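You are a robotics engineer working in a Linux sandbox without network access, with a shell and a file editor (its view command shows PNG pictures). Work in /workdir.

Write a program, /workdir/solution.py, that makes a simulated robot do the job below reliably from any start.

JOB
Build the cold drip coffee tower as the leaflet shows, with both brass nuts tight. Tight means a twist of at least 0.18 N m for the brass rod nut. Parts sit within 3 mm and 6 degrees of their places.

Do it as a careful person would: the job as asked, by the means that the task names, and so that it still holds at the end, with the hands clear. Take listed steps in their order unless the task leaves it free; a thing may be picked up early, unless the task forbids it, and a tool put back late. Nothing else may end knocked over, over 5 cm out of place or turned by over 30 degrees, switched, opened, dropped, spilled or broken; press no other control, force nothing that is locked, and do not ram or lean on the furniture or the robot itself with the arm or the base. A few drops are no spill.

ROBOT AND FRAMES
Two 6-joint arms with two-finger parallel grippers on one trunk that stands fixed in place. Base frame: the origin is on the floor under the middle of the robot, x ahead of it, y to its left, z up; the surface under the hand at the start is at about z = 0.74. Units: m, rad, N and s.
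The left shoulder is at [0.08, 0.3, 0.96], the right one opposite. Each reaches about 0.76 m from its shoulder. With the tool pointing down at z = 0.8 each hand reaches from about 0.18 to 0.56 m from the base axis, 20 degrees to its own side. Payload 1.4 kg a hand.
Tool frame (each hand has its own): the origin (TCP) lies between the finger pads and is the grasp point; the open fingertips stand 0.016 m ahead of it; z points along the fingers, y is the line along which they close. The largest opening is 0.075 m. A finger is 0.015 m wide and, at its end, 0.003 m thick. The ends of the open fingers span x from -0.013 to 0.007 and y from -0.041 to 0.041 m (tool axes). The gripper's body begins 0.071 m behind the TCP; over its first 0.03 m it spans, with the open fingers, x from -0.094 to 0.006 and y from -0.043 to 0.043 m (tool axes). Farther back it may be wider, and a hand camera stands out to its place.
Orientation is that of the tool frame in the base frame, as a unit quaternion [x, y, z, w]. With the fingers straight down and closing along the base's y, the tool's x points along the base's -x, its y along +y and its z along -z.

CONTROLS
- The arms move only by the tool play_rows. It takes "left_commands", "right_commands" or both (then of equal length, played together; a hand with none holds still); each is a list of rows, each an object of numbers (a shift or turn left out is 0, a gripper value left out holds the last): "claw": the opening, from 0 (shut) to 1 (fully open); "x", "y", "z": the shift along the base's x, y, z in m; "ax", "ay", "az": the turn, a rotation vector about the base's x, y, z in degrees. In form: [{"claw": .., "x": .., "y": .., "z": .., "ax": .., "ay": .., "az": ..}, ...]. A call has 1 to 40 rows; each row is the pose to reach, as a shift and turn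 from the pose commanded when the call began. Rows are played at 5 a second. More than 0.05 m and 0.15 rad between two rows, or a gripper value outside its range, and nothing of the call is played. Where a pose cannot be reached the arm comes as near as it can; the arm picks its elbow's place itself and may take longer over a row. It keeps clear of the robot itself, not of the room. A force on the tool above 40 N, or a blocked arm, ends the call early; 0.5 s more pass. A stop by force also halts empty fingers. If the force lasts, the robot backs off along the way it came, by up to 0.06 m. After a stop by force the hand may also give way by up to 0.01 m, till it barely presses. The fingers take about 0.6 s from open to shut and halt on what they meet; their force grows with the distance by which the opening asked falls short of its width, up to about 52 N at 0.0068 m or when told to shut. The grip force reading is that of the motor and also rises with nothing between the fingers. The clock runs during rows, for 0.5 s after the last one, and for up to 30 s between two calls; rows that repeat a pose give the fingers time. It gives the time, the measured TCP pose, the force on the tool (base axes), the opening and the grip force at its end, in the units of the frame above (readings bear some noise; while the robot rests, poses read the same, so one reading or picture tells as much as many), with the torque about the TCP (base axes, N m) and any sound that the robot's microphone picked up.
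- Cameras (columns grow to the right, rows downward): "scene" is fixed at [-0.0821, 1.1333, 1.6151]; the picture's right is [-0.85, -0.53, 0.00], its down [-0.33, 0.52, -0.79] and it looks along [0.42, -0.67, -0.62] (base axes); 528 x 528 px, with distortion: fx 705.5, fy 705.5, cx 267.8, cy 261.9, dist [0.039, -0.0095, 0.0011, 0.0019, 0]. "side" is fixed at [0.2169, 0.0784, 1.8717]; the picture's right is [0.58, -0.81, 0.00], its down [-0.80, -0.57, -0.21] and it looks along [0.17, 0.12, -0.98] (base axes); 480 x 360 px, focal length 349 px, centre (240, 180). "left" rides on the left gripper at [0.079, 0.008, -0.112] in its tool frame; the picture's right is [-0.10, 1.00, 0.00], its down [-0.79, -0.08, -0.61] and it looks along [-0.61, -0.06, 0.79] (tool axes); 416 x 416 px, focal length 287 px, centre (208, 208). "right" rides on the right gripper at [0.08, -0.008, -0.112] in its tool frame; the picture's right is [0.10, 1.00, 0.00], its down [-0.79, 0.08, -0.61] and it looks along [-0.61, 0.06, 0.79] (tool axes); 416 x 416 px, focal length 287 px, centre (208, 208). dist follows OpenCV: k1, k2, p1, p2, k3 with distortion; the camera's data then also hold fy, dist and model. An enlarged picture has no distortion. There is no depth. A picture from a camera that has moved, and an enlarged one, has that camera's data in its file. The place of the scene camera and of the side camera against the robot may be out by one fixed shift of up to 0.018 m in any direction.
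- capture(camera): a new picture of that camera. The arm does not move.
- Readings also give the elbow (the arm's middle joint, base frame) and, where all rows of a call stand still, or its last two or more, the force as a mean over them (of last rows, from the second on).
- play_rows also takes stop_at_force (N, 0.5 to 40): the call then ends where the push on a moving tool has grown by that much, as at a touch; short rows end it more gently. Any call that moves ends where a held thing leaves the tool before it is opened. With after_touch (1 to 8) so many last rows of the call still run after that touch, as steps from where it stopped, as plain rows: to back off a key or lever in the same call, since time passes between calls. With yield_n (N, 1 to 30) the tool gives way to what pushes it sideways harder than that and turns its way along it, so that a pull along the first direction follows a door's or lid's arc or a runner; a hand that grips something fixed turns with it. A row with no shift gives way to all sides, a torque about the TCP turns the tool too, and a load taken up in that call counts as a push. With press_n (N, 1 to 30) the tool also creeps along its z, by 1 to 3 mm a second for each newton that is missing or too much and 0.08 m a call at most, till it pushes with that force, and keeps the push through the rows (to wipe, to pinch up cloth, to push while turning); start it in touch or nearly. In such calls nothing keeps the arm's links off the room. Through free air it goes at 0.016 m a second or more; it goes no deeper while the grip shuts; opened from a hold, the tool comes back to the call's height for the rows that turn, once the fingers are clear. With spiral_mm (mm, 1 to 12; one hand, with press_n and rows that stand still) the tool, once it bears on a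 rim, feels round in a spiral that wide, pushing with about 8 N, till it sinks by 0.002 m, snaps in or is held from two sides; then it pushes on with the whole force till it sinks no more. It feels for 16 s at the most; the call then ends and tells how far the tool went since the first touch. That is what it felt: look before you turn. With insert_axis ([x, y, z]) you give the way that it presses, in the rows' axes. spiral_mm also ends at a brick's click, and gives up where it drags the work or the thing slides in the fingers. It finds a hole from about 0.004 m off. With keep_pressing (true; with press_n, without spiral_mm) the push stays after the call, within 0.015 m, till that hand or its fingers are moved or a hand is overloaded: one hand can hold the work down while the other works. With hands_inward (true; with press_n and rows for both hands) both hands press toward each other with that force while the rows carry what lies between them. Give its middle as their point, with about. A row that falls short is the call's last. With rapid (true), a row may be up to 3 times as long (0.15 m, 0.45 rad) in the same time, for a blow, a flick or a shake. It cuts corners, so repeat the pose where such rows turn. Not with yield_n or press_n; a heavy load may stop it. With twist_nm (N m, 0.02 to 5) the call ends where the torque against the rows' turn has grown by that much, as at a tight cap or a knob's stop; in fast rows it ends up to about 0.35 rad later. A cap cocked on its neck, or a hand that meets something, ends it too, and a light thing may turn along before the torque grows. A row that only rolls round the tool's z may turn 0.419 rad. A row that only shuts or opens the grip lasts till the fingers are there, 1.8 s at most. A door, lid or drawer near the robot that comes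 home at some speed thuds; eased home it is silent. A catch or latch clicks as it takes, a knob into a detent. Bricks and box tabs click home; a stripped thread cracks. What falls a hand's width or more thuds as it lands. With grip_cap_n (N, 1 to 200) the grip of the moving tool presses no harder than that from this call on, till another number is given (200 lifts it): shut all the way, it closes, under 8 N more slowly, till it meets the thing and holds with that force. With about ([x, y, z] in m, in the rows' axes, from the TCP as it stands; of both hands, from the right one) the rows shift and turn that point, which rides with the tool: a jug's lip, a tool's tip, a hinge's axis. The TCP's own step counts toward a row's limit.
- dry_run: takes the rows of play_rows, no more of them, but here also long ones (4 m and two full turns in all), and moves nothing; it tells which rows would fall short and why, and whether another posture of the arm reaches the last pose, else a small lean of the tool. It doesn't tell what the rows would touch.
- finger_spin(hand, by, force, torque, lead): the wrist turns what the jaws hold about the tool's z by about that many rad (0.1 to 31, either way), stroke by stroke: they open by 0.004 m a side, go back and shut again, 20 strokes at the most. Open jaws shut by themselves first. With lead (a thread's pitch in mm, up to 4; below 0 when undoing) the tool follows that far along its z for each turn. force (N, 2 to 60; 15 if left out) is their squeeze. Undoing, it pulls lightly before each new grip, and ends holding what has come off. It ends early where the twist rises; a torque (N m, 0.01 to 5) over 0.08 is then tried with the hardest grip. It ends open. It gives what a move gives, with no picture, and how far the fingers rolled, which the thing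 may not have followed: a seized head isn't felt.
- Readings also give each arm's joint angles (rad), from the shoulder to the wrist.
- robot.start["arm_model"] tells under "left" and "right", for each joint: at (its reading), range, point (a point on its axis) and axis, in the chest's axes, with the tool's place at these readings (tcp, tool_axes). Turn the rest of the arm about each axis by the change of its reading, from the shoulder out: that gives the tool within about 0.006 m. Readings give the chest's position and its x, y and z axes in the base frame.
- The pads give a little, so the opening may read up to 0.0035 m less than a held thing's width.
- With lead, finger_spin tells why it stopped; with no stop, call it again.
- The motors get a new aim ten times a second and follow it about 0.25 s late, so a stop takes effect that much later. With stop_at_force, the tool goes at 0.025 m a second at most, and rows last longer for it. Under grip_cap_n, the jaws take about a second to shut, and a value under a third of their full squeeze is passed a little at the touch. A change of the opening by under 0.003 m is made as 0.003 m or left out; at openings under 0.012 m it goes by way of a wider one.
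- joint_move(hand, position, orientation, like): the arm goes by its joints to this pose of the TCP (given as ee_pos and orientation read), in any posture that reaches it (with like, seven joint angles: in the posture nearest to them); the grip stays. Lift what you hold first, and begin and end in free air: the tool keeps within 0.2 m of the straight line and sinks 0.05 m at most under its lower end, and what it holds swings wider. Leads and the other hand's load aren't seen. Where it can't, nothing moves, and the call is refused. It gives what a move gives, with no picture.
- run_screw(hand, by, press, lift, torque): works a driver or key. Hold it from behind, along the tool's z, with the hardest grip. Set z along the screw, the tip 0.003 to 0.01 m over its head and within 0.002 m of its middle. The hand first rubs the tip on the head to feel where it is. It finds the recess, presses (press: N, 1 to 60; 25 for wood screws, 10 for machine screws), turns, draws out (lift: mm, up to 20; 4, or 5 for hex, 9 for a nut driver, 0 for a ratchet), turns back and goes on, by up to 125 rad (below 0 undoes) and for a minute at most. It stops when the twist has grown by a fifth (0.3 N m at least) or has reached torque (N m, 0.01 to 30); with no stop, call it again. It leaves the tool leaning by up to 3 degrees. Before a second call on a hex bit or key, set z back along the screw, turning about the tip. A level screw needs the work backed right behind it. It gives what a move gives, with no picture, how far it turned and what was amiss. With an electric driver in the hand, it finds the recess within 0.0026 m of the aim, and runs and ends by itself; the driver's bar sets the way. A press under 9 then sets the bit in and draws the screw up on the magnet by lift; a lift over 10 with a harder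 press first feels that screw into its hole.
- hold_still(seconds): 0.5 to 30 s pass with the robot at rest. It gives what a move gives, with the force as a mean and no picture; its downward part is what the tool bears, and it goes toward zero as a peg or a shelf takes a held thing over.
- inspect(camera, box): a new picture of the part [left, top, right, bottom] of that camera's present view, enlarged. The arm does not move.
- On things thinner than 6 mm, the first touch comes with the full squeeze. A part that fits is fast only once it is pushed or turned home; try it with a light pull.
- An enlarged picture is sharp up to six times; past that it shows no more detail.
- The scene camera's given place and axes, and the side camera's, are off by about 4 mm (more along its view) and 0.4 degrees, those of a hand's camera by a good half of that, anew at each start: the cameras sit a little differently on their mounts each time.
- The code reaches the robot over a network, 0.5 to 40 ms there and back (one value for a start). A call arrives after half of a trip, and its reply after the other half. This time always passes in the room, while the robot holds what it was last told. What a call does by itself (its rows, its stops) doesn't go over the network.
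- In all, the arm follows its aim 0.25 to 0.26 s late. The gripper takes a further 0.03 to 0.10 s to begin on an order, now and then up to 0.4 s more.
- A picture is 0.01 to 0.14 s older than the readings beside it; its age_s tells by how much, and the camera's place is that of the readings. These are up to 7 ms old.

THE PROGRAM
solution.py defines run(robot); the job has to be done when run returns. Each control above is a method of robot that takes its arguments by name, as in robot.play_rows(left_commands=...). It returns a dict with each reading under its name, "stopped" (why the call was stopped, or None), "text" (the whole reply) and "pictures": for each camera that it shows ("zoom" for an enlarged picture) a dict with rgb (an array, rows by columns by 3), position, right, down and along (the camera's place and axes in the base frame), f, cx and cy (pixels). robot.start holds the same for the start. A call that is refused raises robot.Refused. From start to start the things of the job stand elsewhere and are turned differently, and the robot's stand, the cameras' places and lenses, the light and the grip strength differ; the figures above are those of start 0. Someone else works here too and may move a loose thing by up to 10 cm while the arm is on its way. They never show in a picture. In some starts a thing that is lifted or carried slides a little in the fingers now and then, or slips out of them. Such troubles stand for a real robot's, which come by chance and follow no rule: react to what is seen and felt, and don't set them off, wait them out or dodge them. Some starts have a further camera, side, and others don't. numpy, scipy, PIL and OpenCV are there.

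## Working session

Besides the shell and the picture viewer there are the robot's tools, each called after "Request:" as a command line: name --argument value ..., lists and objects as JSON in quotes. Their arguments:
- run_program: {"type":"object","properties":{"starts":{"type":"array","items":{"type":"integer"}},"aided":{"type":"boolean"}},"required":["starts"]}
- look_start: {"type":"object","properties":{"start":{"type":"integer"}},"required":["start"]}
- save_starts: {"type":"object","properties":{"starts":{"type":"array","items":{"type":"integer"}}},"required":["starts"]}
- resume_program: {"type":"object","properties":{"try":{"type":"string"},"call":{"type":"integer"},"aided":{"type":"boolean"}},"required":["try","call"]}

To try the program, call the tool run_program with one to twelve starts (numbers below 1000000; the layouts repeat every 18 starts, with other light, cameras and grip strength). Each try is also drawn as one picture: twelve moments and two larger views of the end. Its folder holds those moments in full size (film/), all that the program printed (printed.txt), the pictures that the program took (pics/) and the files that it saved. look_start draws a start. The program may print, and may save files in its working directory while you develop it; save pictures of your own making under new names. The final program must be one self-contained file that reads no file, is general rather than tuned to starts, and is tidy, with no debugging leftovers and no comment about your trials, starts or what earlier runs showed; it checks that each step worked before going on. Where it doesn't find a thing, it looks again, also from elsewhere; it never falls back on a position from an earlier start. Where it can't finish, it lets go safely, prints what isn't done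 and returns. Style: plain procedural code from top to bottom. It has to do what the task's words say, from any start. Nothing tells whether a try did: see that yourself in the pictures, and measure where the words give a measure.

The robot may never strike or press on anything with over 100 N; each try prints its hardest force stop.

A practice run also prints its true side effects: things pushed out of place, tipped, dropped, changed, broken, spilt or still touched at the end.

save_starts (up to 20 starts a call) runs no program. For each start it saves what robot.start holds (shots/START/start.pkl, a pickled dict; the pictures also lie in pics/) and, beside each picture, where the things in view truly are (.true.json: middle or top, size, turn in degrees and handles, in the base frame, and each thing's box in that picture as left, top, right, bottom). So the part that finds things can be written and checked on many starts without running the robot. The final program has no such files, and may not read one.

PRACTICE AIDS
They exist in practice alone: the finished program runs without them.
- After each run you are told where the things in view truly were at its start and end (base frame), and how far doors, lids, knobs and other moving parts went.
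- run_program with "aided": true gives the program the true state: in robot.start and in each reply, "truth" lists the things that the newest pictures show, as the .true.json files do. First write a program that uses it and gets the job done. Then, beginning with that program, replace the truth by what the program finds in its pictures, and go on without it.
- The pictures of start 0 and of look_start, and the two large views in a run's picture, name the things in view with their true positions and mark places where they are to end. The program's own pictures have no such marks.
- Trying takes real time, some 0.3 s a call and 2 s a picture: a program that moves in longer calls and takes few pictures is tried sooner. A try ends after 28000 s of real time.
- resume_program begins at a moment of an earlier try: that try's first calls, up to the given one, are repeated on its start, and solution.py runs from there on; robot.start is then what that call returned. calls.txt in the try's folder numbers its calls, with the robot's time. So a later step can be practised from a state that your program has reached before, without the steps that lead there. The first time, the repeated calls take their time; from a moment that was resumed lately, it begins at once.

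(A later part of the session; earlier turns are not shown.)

```bash
cd /workdir && cat src/65_watch.py; cat dev/x_valve.py
```

```text
# ---------------------------------------------------------------- keeping track of the parts

def can_see(camera, thing):
    lens = lens_now(camera)
    view = hide_arms(dict(lens, camera=camera, clear=np.ones(lens["size"][::-1], np.uint8)))
    points = outline(view, thing, surroundings())[0]
    return len(points) > 0 and sample(view["clear"], project(view, points)[None]).sum() > 15


def watch(robot, thing, centre, radius):
    """Views of a ball round centre, from every camera that has some of the thing in sight."""
    return [take_view(robot, camera, centre, radius) for camera in (*HANDS, *FIXED_CAMERAS) if can_see(camera, thing)]


def tower():
    return [thing for thing in THINGS if "seat" in thing]


def loosen_tower(shift):
    """Lets the base slide on the table by about so many mm, with what sits on it."""
    base, loose = the("base")["T"], []
    for thing in tower():
        thing["T"] = base @ thing["seat"]
        basis = np.eye(6)[:, [0, 1, 5]]
        basis[:3, 2] = np.cross(UP, thing["T"][:3, 3] - base[:3, 3])
        slack = np.array([0.5, 0.5, 0]) * (thing["kind"] != "base")
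        shared = "tower", np.zeros(3), basis * [MM, MM, 0.6 * DEG] * shift
        loose.append(loosen(thing, slack, slack * is_vessel(thing), shared))
    return loose


def refit(views, thing, freedom, slide=0.2):
    """Fits a thing anew, and the tower, which may have slid by some mm, while the other things
    steady the views. Tells from how many sides the thing is then plainly seen: 0, 1 or 2."""
    loose = [loosen(view, *((1.5, 0.2) if view["camera"] in HANDS else (0.3, 0))) for view in views]
    fit(views, landmarks(), loose + loosen_tower(slide) + [freedom], (6, 4, 2.5, 1.5, 1.5), surroundings())
    sights = []
    for view in views:
        share, visible = support([view], thing, surroundings())
        if share > least_support(thing) + 0.05 and visible * min(1, pixels_per_mm(view, thing)) > 0.13:
            sights.append(unit(middle_of(thing) - view["T"][:3, 3]))
    if any(np.linalg.norm(np.cross(a, b)) > 0.4 for a in sights for b in sights):
        return 2
    return int(support(views, thing, surroundings())[0] > least_support(thing))


def in_the_air(thing, shift=3):
    return loosen(thing, shift, (shift, shift, shift * shows_yaw(thing)))


def best_fit(views, thing, starts, freedom, others):
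    """Fits a thing from each of some poses, and leaves it where the views bear it out best."""
    ends = []
    for start in starts:
        thing["T"] = start
        fit(views, [thing], [freedom(thing, 8)], (8, 5, 3, 2), others)
        ends.append((support(views, thing, others, 2)[0], thing["T"]))
    thing["T"] = max(ends, key=lambda end: end[0])[1]


def tower_in_place(views, least):
    shares, visible = np.transpose([support(views, thing, surroundings()) for thing in tower()
                                    if thing["kind"] in ("base", "long", "short", "yoke")])
    return (shares - least) @ visible > -0.03


def find_tower(robot):
    """Follows the tower to where it has slid."""
    base = the("base")
    before = base["T"]
    views = watch(robot, base, middle_of(base), 0.22)
    starts = candidates(views, "base", before[:3, 3], 0.1, [])
    starts += [before @ upright(0, 0, 0, yaw * DEG) for yaw in (0, -6, 6)]
    best_fit(views, base, starts, on_table, without(surroundings(), *tower()))
    base["T"] = upright(*base["T"][:3, 3], yaw_of(before) + wrap(yaw_of(base["T"]) - yaw_of(before), np.pi))
    fit(views, tower(), loosen_tower(3), (6, 4, 2), surroundings())


def examine(robot, part, centre, slide):
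    """Measures the pose of a part that is off the table against the things round centre, also if it lies
    well off where it was thought to be. Returns the views, and from how many sides it was seen."""
    views, expected = watch(robot, part, centre, 0.11), part["T"]
    sides = refit(views, part, in_the_air(part), slide)
    if not tower_in_place(views, 0.65):
        part["T"] = expected
        find_tower(robot)
        views = [dict(view, T=lens_now(view["camera"])["T"]) for view in views]
        sides = refit(views, part, in_the_air(part), 1.5)
        if not tower_in_place(views, 0.5):
            return views, 0
    if sides < 2 or support(views, part, surroundings())[0] < least_support(part) + 0.15:
        twists = np.vstack([np.eye(6), -np.eye(6)]) * np.repeat([9 * MM, 14 * DEG], 3)
        pivot = upright(0, 0, SHAPES[part["kind"]]["height"] * 0.75)
        starts = [part["T"]] + [twisted(expected @ pivot, twist) @ inverse(pivot) for twist in twists]
        trial = dict(part)
        best_fit(views, trial, starts, in_the_air, without(surroundings(), part))
        shares = [support(views, thing, without(surroundings(), part))[0] for thing in (part, trial)]
        if shares[1] > max(shares[0] + 0.12, least_support(part) + 0.1):
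            part["T"] = trial["T"]
            sides = refit(views, part, in_the_air(part))
    return views, sides


def arm_error(views, hand, point):
    """By how much the hand truly stands off its reckoned place, near a point."""
    for view in views:
        if view["camera"] == hand:
            return apply(view["T"] @ inverse(lens_now(hand)["T"]), point) - point
    return np.zeros(3)


def find_again(views, part, reach, leans=(0,)):
    """Seeks a part on the table round its last place."""
    THINGS[:] = without(THINGS, part)
    found = hunt(views, part["kind"], np.r_[part["T"][:2, 3], TABLE], reach, leans)
    part.update(found or {})
    THINGS.append(part)
    return found is not None


def notice_moves(views, centre):
    """Follows loose parts near centre that someone has moved. Tells whether there were any."""
    moved = False
    for part in [t for t in loose_parts() if np.linalg.norm(t["T"][:3, 3] - centre) < 0.25]:
        before, (share, visible) = part["T"], support(views, part, surroundings(), 3)
        if visible > 0.5 and share < least_support(part) and find_again(views, part, 0.12) \
                and np.linalg.norm(twist_between(before, part["T"]) * [1, 1, 0, 0, 0, 0.06]) > 0.015:
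            moved = True
        else:
            part["T"] = before
    return moved


def search_for(robot, part):
    """Looks for a lost part, upright or toppled, with all cameras, and then from other places."""
    centre, leans = np.r_[part["T"][:2, 3], TABLE], (0, *TOPPLED.get(part["kind"], ()))
    hands = sorted(HANDS, key=lambda h: -SIDE[h] * centre[1])
    park(robot, hands[1], centre[None])
    look_at(robot, hands[0], centre, bearing(hands[0], centre), 0.9)
    views = [take_view(robot, camera, centre, 0.2) for camera in (hands[0], *FIXED_CAMERAS)]
    if find_again(views, part, 0.15, leans):
        return True
    for hand in HANDS:
        park(robot, hand)
    views = [take_mosaic(robot, camera) for camera in FIXED_CAMERAS]
    for hand in hands:
        if find_again(views, part, 2 * TABLE_REACH, leans):
            return True
        targets = [centre, centre] + [np.array([x, y * SIDE[hand], TABLE]) for x in (0.35, 0.65) for y in (0.15, 0.5)]
        for target, aside in zip(targets, (-0.9, 0.9, 0, 0, 0, 0)):
            if look_at(robot, hand, target, bearing(hand, target) + aside, 1.0):
                views.append(take_view(robot, hand))
        park(robot, hand)
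    return find_again(views, part, 2 * TABLE_REACH, leans)


def check_way_up(robot, part):
    """Tells from close, low views whether a squat part that has fallen lies upside down, and notes its pose."""
    centre, views = middle_of(part), []
    hand = "left" if centre[1] > 0 else "right"
    for aside in (-0.6, 0.6):
        if look_at(robot, hand, centre, bearing(hand, centre) + aside, 0.4):
            views.append(take_view(robot, hand, centre, 0.06))
    poses = [resting(part["kind"], *centre[:2], 0, lean) for lean in (0, np.pi)]
    shares = np.zeros(2)
    for view in views:
        for i, T in enumerate(poses):
            trial = dict(part, T=T)
            fit([view], [trial], [on_table(trial, 8)], (6, 4, 2.5, 1.5), without(THINGS, part))
            shares[i] += support([view], trial, without(THINGS, part), 0.7)[0]
    part["T"] = poses[shares.argmax()]


def recover(robot, part):
    """Finds a part anew if it is lost. Tells whether its pose is then known."""
    if part.pop("lost", False) and not search_for(robot, part):
        return False
    if part.pop("fallen", False) and part["kind"] in ("nut", "lid", "spreader") and not shows_yaw(part):
        check_way_up(robot, part)
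    if part["T"][2, 3] < TABLE + 0.012 and lean_of(part["T"]) < 0.3:
        part["T"] = upright(*middle_of(part)[:2], TABLE, yaw_of(part["T"]))
    return True


def truth_of(robot, *kinds):
    robot.capture(camera='scene')
    log(' TRUTH', *['%s %s %s %s' % (t['name'][-6:], t['centre'], t['foot_top_z'], t['tilt']) for t in DEV['truth'] if any(k in t['name'] for k in kinds)])
@hook('lower')
def _(g, robot, hand, goal, *a):
    part = ARMS[hand]['held']; r = g(robot, hand, goal, *a)
    if part['kind'] in ('valve', 'lid') and 'seat' in the('flask'):
        truth_of(robot, part['kind'], 'flask'); real_play = play
        def spy(*a, **k):
            r = real_play(*a, **k); log(' press', r, twist_between(goal, part['T']) / [MM, MM, MM, DEG, DEG, DEG], 'F', DEV['last'][hand + '_force'], 'lag', ((ARMS[hand]['aim'] - ARMS[hand]['gears']) * 1e3).round()); truth_of(robot, part['kind'], 'flask'); return r
        globals()['play'] = spy; press(robot, hand, 0.02 if part['kind'] == 'valve' and not r else part['T'][2, 3] - goal[2, 3] - 2 * MM); play(robot, hand, [ARMS[hand]['gears']] * 2); globals()['play'] = real_play
        return True
    return r
@hook('strain_at')
def _(g, hand, part, *a):
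    return g(hand, part, *a) + (part['kind'] == 'valve') * 6 * (1.1 - TILTS[:, None]).clip(0)
@hook('clear_the_site')
def _(g, robot):
    if the('base')['T'][0, 3] > .57: return g(robot)
    DEV['limit'] = DEV['calls'] + 330
    if the('spreader')['T'][0, 3] > .7:
        log('==== STEP spreader'); log('RESULT', bring(robot, the('spreader'), table_place(free_spots(the('spreader'), ['right'])[0])))
    flask = the('flask'); hand = 'left' if flask['T'][1, 3] > 0 else 'right'; c = middle_of(flask)
    views = []
    for aside in (-.6, .6):
        if look_at(robot, hand, c, bearing(hand, c) + aside, .6): views.append(take_view(robot, hand, c, .13))
    refit(views + [take_view(robot, cam, c, .13) for cam in FIXED_CAMERAS], flask, on_table(flask, 5))
    flask['seat'] = inverse(the('base')['T']) @ flask['T']
    for kind, seat, gate, over in (('valve', 3, 16, 83), ('lid', 80, 6, 27)):
        log('==== STEP', kind); DEV['limit'] = DEV['calls'] + 200
        place = dict(on=flask, seat=flask['seat'] @ upright(0, 0, seat * MM), gate=gate * MM, over=over * MM, drop=max(4.5, gate - 8) * MM, turn=0., leeway=MM)
        log('RESULT', bring(robot, the(kind), place)); the(kind)['seat'] = place['seat']; checkpoint()
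    raise SystemExit
```

```bash
cd /workdir && for s in 61 64 65 67 68 70; do echo == $s; awk '/STEP 14/,/STEP 15/' runs/025_start$s/log.txt | grep -E 'plan |PRESS|lower|dip|TRUTH|seated|withdraw|put' | cut -c1-150 | head -40; done
```

```text
== 61
1127  1926 plan valve [ 577.2 -301.2  740. ] ('right', 'tilt 64', True) 3.1s
1139  1948  dip True 3 -1.7 dq [ 0 11  0  0  0  0] lag [ 6 24  6  9 12 -8]
1177  2000  dip True 2 -4.7 dq [ 1 34  1  1  1 -2] lag [ 1 20 -3  8 12 -8]
1179  2002  dip True 2 0.4 dq [-3  5  0  0 -1  2] lag [  4  26  -3   8  13 -11]
1179  2002  lower True 4 [ 0.1 -0.8  0.4 -0.8  0.9 -0.1] F [-3.9, -3.8, 0.1]
1182  2006 put True
1186  2006  TRUTH blue drip valve [0.503, 0.109, 0.97] [0.918, 1.022] 0 92.0
1186  2006 seated True
== 64
1039  1836 plan valve [ 561.8 -191.9  740. ] ('right', 'tilt 52', True) 2.7s
1049  1856  dip True 2 -1.5 dq [ 0 11  0  0  0  0] lag [-6 19  8  0  9 -4]
1085  1905  dip True 4 1.8 dq [ 2 21  1 -8  2  1] lag [-12  38  -1  13  13  -7]
1086  1906  dip False 1 9.6 dq [ 0  0  1 -2  0  0] lag [-12  47  -2  14  13  -7]
1093  1915 PRESS 7.6 7 [ 3.7  2.2 -7.1  0.5 -0.6 -0.1]
1093  1915  lower True 12 [ 5.7  4.4  2.6  0.2 -0.4 -0.1] F [2.2, 1.9, -1.3]
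1096  1919 put True
1107  1930  TRUTH blue drip valve [0.455, 0.061, 0.972] [0.918, 1.025] 4 -54.0
1107  1930 seated False
1107  1930 plan valve [443.9  62.9 920.1] ('left', 'tilt 43', True) 3.3s
1118  1957  dip True 2 -0.7 dq [ 0  8  3 -3  0  0] lag [-5 24 -5 11  4  7]
1153  2010  dip True 2 -2.1 dq [-1 33  5 -5  0 -2] lag [ 2 20 -1 10 11 15]
1156  2014  dip False 3 3.4 dq [-1  5  2 -2 -2  0] lag [ 4 44 -3 13 12 15]
1156  2014  lower True 5 [-1.  -0.5  3.4  0.9  1.1  0. ] F [-4.4, 3.5, 1.9]
1159  2018 put True
1173  2032  TRUTH blue drip valve [0.455, 0.061, 0.972] [0.918, 1.025] 3 -61.0
1173  2032 seated False
1173  2032 plan valve [444.4  63.2 920.1] ('left', 'tilt 43', True) 9.0s
1185  2056  dip True 3 -2.0 dq [ 1 12  4 -3  1  0] lag [ 4 27 -1  7 -9 10]
1235  2128  dip True 1 1.6 dq [ 0 20  3 -3  3  0] lag [ 5 21 -4  1 -7 14]
1237  2131  dip False 2 3.7 dq [ 0 12  3 -4  0  0] lag [ 5 41 -7  5 -7 14]
1243  2138 PRESS 1.7 6 [ 0.8  0.7 -1.8 -0.  -0.1  0.1]
1243  2138  lower True 9 [0.  0.7 1.9 0.7 1.2 0.1] F [0.4, -0.6, -2.9]
1246  2142 put True
1250  2142  TRUTH blue drip valve [0.455, 0.06, 0.97] [0.918, 1.023] 1 -65.0
1250  2142 seated True
== 65
1028  1804 plan valve [ 523.6 -502.2  740. ] ('right', 'tilt 44', True) 2.7s
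1040  1827  dip True 2 -0.0 dq [ 0 10  0  0  0  0] lag [  6  23   4   5 -13  -8]
1064  1863  dip False 3 3.6 dq [ 2 22  2 -2  2  0] lag [ 3 40  2  8  9  8]
1064  1863  dip False 0 11.6 dq [0 0 0 0 0 0] lag [ 3 40  2  8  9  8]
1072  1873 PRESS 9.6 8 [  1.6  -1.1 -10.1   0.5  -0.4  -0.4]
1072  1873  lower True 11 [ 1.9 -0.   1.5  0.1 -0.  -0.3] F [3.8, 2.1, 1.0]
1075  1876 put True
1078  1876  TRUTH blue drip valve [0.454, -0.089, 0.97] [0.918, 1.022] 1 90.0
1078  1876 seated True
== 67
1069  1879 plan valve [ 347.1 -376.3  740. ] ('left', 'tilt 76', True) 2.6s
1083  1905  dip True 3 -4.0 dq [-1 20  1  0  0  0] lag [ -3  31   2  -7 -10  -2]
1110  1944  dip False 4 2.9 dq [  0  26  -1 -10   0  -2] lag [ 5 41  6 19 -6  6]
1110  1944  dip False 0 10.9 dq [0 0 0 0 0 0] lag [ 5 41  6 19 -6  6]
1118  1955 PRESS 8.9 8 [ 3.5 -2.6 -9.9 -1.  -1.1  0. ]
1118  1955  lower True 12 [ 7.1 -5.3  1.3 -0.7 -1.2 -0.1] F [3.4, -1.2, -1.6]
1121  1958 put True
1132  1969  TRUTH blue drip valve [0.509, 0.008, 0.971] [0.918, 1.024] 3 79.0
1132  1969 seated False
1132  1969 plan valve [510.    7.5 918.7] ('left', 'tilt 53', True) 4.4s
1144  1994  dip True 2 -3.5 dq [ 0 15  0  2  0  0] lag [ 6 21  2  4 -9 -5]
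1201  2075  dip True 1 2.2 dq [ 0 23 -1  1  0  0] lag [-6 21  6 -7 -8 11]
1206  2081  dip False 5 2.1 dq [ -1  19   0 -12   0   2] lag [-5 45  5  4 -7  8]
1206  2081  lower True 6 [ 1.7 -1.4  2.1  1.3  0.6  0.1] F [-6.6, 4.7, 2.4]
1209  2085 put True
1220  2095  TRUTH blue drip valve [0.507, 0.008, 0.971] [0.918, 1.024] 3 79.0
1220  2095 seated False
1220  2095 plan valve [508.1   7.9 918.8] ('left', 'tilt 53', True) 3.5s
1230  2115  dip True 2 -0.5 dq [ 0  9 -1  1  1  0] lag [ 6 24  9  3  9 -8]
1262  2165  dip True 1 -0.4 dq [-2 24 -2  3  0  0] lag [ 6 16  4 -3 -8  5]
1268  2172  dip False 6 1.4 dq [  1  15   0 -10   0   0] lag [ 5 44  4  7 -8  5]
1268  2172  lower True 7 [ 1.8 -0.8  1.4  0.7  0.6 -0.1] F [-6.6, 3.7, 2.6]
1271  2176 put True
1282  2186  TRUTH blue drip valve [0.507, 0.009, 0.971] [0.918, 1.023] 3 78.0
1282  2186 seated False
1282  2186 plan valve [508.1   7.9 919. ] ('left', 'tilt 53', True) 5.3s
1292  2207  dip True 2 0.5 dq [ 1  3  6 -1  0  0] lag [ 8 28  7 -9 13  3]
1318  2248  dip True 1 0.8 dq [-1 24  0  1 -1  2] lag [ -6  19   6  -5 -10  11]
1323  2254  dip False 5 2.0 dq [  0  17   0 -10   0   0] lag [-6 41  6  5 -9 11]
1323  2254  lower True 6 [ 1.3 -0.4  2.   1.   0.8 -0.1] F [-4.5, 4.3, 4.0]
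1326  2258 put True
1337  2268  TRUTH blue drip valve [0.507, 0.01, 0.971] [0.918, 1.023] 3 77.0
1337  2268 seated False
1337  2268 plan valve [508.6   8.9 918.8] ('left', 'tilt 53', True) 2.4s
1349  2290  dip True 3 -3.8 dq [ 0 13 -1  1  0  1] lag [ 5 23  4  4  8  8]
1379  2337  dip True 1 1.8 dq [-1 19 -1  1  0  2] lag [ -2  20   7  -7 -15  10]
1385  2344  dip False 6 1.3 dq [ 0 17  0 -2  0  0] lag [ -2  47   8  -5 -15  10]
1385  2344  lower True 7 [-0.2 -0.1  1.3  1.3  1.2 -0.2] F [-8.4, 5.1, 2.9]
1388  2348 put True
1391  2348  TRUTH blue drip valve [0.507, 0.01, 0.97] [0.918, 1.023] 2 76.0
== 68
1119  1957 plan valve [ 518.1 -298.4  740. ] ('right', 'tilt 44', True) 7.3s
1131  1983  dip True 2 -0.7 dq [ 0 13  1 -1  0 -1] lag [ 4 24  5  4 11 -7]
1152  2014  dip False 3 3.7 dq [ 1 20  1 -1  0  0] lag [-7 43  1  8  8  7]
1152  2014  dip False 0 11.7 dq [0 0 0 0 0 0] lag [-7 43  1  8  8  7]
1159  2023 PRESS 9.7 7 [ 1.5  1.3 -9.8  0.2 -0.3 -0.1]
1159  2023  lower True 10 [ 1.9  1.7  2.  -0.  -0.2 -0.1] F [3.5, 1.6, -1.0]
1162  2027 put True
1166  2027  TRUTH blue drip valve [0.455, -0.04, 0.97] [0.918, 1.023] 1 42.0
1166  2027 seated True
== 70
1035  1818 plan valve [ 530.9 -391.5  740. ] ('right', 'tilt 44', True) 2.5s
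1044  1839  dip True 1 0.6 dq [-1 11  2  0 -3  0] lag [-4 19 16 -8 -5 -8]
1071  1880  dip True 2 -0.9 dq [ 0 35 -1  1  0  0] lag [ 9 16  3  6  9  4]
1076  1886  dip True 5 0.9 dq [ 1 15  0 -1  2  0] lag [ 8 38  3  7  7  4]
1076  1886  lower True 7 [-0.7  0.1  0.9 -1.   1.4 -0. ] F [-3.9, -2.5, 3.0]
1079  1890 put True
1082  1890  TRUTH blue drip valve [0.453, -0.09, 0.97] [0.918, 1.022] 0 -114.0
1082  1890 seated True
```

```bash
cd /workdir && for d in runs/02[2-5]_start*; do echo -n "$d: "; awk '/STEP 6 /,/STEP 7 /' $d/log.txt | grep -E 'PRESS|lower|seated' | cut -c12-70 | tr '\n' '|'; echo; done; awk '/STEP 11/,/STEP 12/' runs/025_start69/log.txt | grep -E 'plan |lower|start_thread|seated|withdraw|put|set_down|tighten' | cut -c1-150
```

```text
runs/022_start13:  lower True 2 [-1.5 -0.1  6.6 -0.4  1.1  0.2] F [-4.7, -3.0|seated True|
runs/022_start15: 
runs/022_start2:  lower True 6 [-2.8  0.7  1.3  0.8  1.7 -0.2] F [-7.1, 4.1,|seated True|
runs/022_start3:  lower True 3 [-2.  -2.1  4.1 -1.3  0.8 -0.1] F [-4.8, -3.7|seated True|
runs/022_start4: 
runs/022_start5: 
runs/022_start8:  lower True 4 [-2.  -1.9  3.8 -0.9  0.6  0. ] F [-5.4, -5.0|seated True|
runs/022_start9:  lower True 5 [-1.7 -1.   1.4 -0.8  1.4  0.1] F [-6.1, -4.0|seated True|
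runs/023_start13: 
runs/023_start15: 
runs/023_start2: 
runs/023_start21: 
runs/023_start3: 
runs/023_start31: 
runs/023_start9: 
runs/024_start36: PRESS 1.7 7 [ 0.9  0.8 -0.7 -0.1 -0.3  0.3]| lower True 11 [0.5 2.3 3.  0.5 0.7 0.6] F [-0.1, 0.2, -2.3|seated True|
runs/024_start37: PRESS 1.5 6 [ 1.1 -1.7 -0.3  0.2 -0.7 -0.4]| lower True 11 [-0.8 -1.9  3.2  0.2  0.8 -0.3] F [2.3, 1.0,|seated True|
runs/024_start38:  lower True 6 [-2.1 -0.1  1.   0.5  1.4  0.1] F [-7.3, 3.9,|seated True|
runs/024_start39:  lower True 2 [-1.6 -1.   7.6 -0.4  0.7 -0. ] F [-3.7, -2.2|seated True|
runs/024_start40:  lower True 5 [-0.6  1.2  3.   1.5  0.7  0. ] F [-2.0, 0.8,|seated True|
runs/024_start41:  lower True 5 [-2.9 -0.9  1.9 -0.1  0.5 -0.3] F [-9.6, -4.1| lower True 5 [-0.6  0.3  3.1  0.2  1.2 -0. ] F [-6.8, 2.8,|seated True|
runs/024_start42:  lower True 5 [-2.   0.3  3.1  1.1  1.  -0.2] F [-7.0, 1.7,|seated True|
runs/024_start51:  lower True 3 [-0.8  0.   7.7  0.1  0.4 -0.2] F [0.4, -0.1,|seated True|
runs/025_start61:  lower True 2 [-1.4 -1.1  5.2 -0.3  1.2  0. ] F [-3.1, -2.7|seated True|
runs/025_start64:  lower True 2 [-1.   1.1  7.7  0.7  0.5 -0.2] F [-4.1, 2.8,|seated True|
runs/025_start65:  lower True 5 [-2.5 -1.5  2.9 -0.2  1.8  0.1] F [-4.6, -2.7|seated True|
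runs/025_start66: 
runs/025_start67:  lower True 2 [-1.2 -1.8  8.3 -0.7  0.8 -0.1] F [-0.8, -0.9|seated True|
runs/025_start68:  lower True 5 [-2.2 -1.2  3.5 -0.9  1.1 -0.2] F [-4.9, -3.1|seated True|
runs/025_start69:  lower True 6 [-0.4 -0.7  1.5  0.1  0.1 -0. ] F [-2.7, 0.4,| lower True 3 [-0.7  1.   7.   0.1  0.3  0. ] F [-7.6, 3.8,|seated True|
runs/025_start70:  lower True 4 [-1.2 -0.7  4.4 -0.2  1.2  0.1] F [-0.3, -0.1|seated True|
 736  1077 plan nut [473.7 179.4 740. ] ('left', 'tilt 48', True) 2.3s
 790  1160  lower True 6 [ 0.4  1.1  0.9  1.4 -1.5 -0.2] F [-8.3, 5.0, 2.7]
 793  1160 start_thread False
 851  1231  lower True 6 [-2.2  0.3  2.5  0.3  0.6  0.2] F [-0.8, 1.5, 4.7]
 854  1231 start_thread False
 906  1288  lower True 4 [-2.7 -0.5  0.6  0.8  0.3 -0.1] F [-7.6, 3.8, 1.2]
 910  1288 start_thread False
 931  1315  lower True 5 [ 0.2 -1.   0.9  1.1 -0.  -0.1] F [-6.3, 5.3, 2.2]
 934  1315 start_thread False
 935  1318 put False
 945  1329  lower True 2 [-3.8  0.9  3.7  0.1  1.   0.3] F [-1.5, -1.8, 3.8]
 948  1332 put True
 948  1332 set_down True
 948  1332 plan nut [442.  450.1 740. ] ('left', 'tilt 48', True) 2.2s
1001  1409  lower True 3 [-0.4 -0.4  0.5  1.4 -2.3  0. ] F [-5.2, 3.8, 1.5]
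1005  1415 start_thread True
1008  1418 put True
1011  1418 seated True
```

```bash
cd /workdir && grep -h -B1 'start_thread' runs/02[3-5]_start*/log.txt | grep -E 'refit nut|start_thread' | cut -c1-75 | paste - - | awk '{print}' | grep False | head -40; grep -h 'start_thread' runs/02[3-5]_start*/log.txt | awk '{print $4}' | sort | uniq -c
```

```text
 601   919  refit nut 2 [ 69.3  -0.2 199.9] lean [0.2 3.3] yaw -54.2 moved 	 601   919 start_thread False
 931  1234  refit nut 2 [ 69.4   3.2 199.5] lean [-0.6  3.4] yaw -72.0 move	 931  1234 start_thread False
 967  1267  refit nut 2 [ 70.9  -0.7 199.6] lean [-1.2 -0.3] yaw -65.8 move	 967  1267 start_thread False
 648  1048  refit nut 2 [ 68.4   1.4 200.7] lean [ 1.2 -0.9] yaw -6.4 moved	 648  1048 start_thread False
 793  1160  refit nut 2 [ 71.1  -0.1 199.6] lean [-1.5  0.8] yaw -72.2 move	 793  1160 start_thread False
 854  1231  refit nut 1 [ 69.4   2.4 200.8] lean [0.1 0.2] yaw -71.8 moved 	 854  1231 start_thread False
 910  1288  refit nut 0 [ 71.8   1.5 198.1] lean [-1.3  0.9] yaw -66.0 move	 910  1288 start_thread False
 934  1315  refit nut 2 [ 68.9  -0.5 199.5] lean [-1.3 -2.3] yaw -54.1 move	 934  1315 start_thread False
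      8 False
     27 True
```

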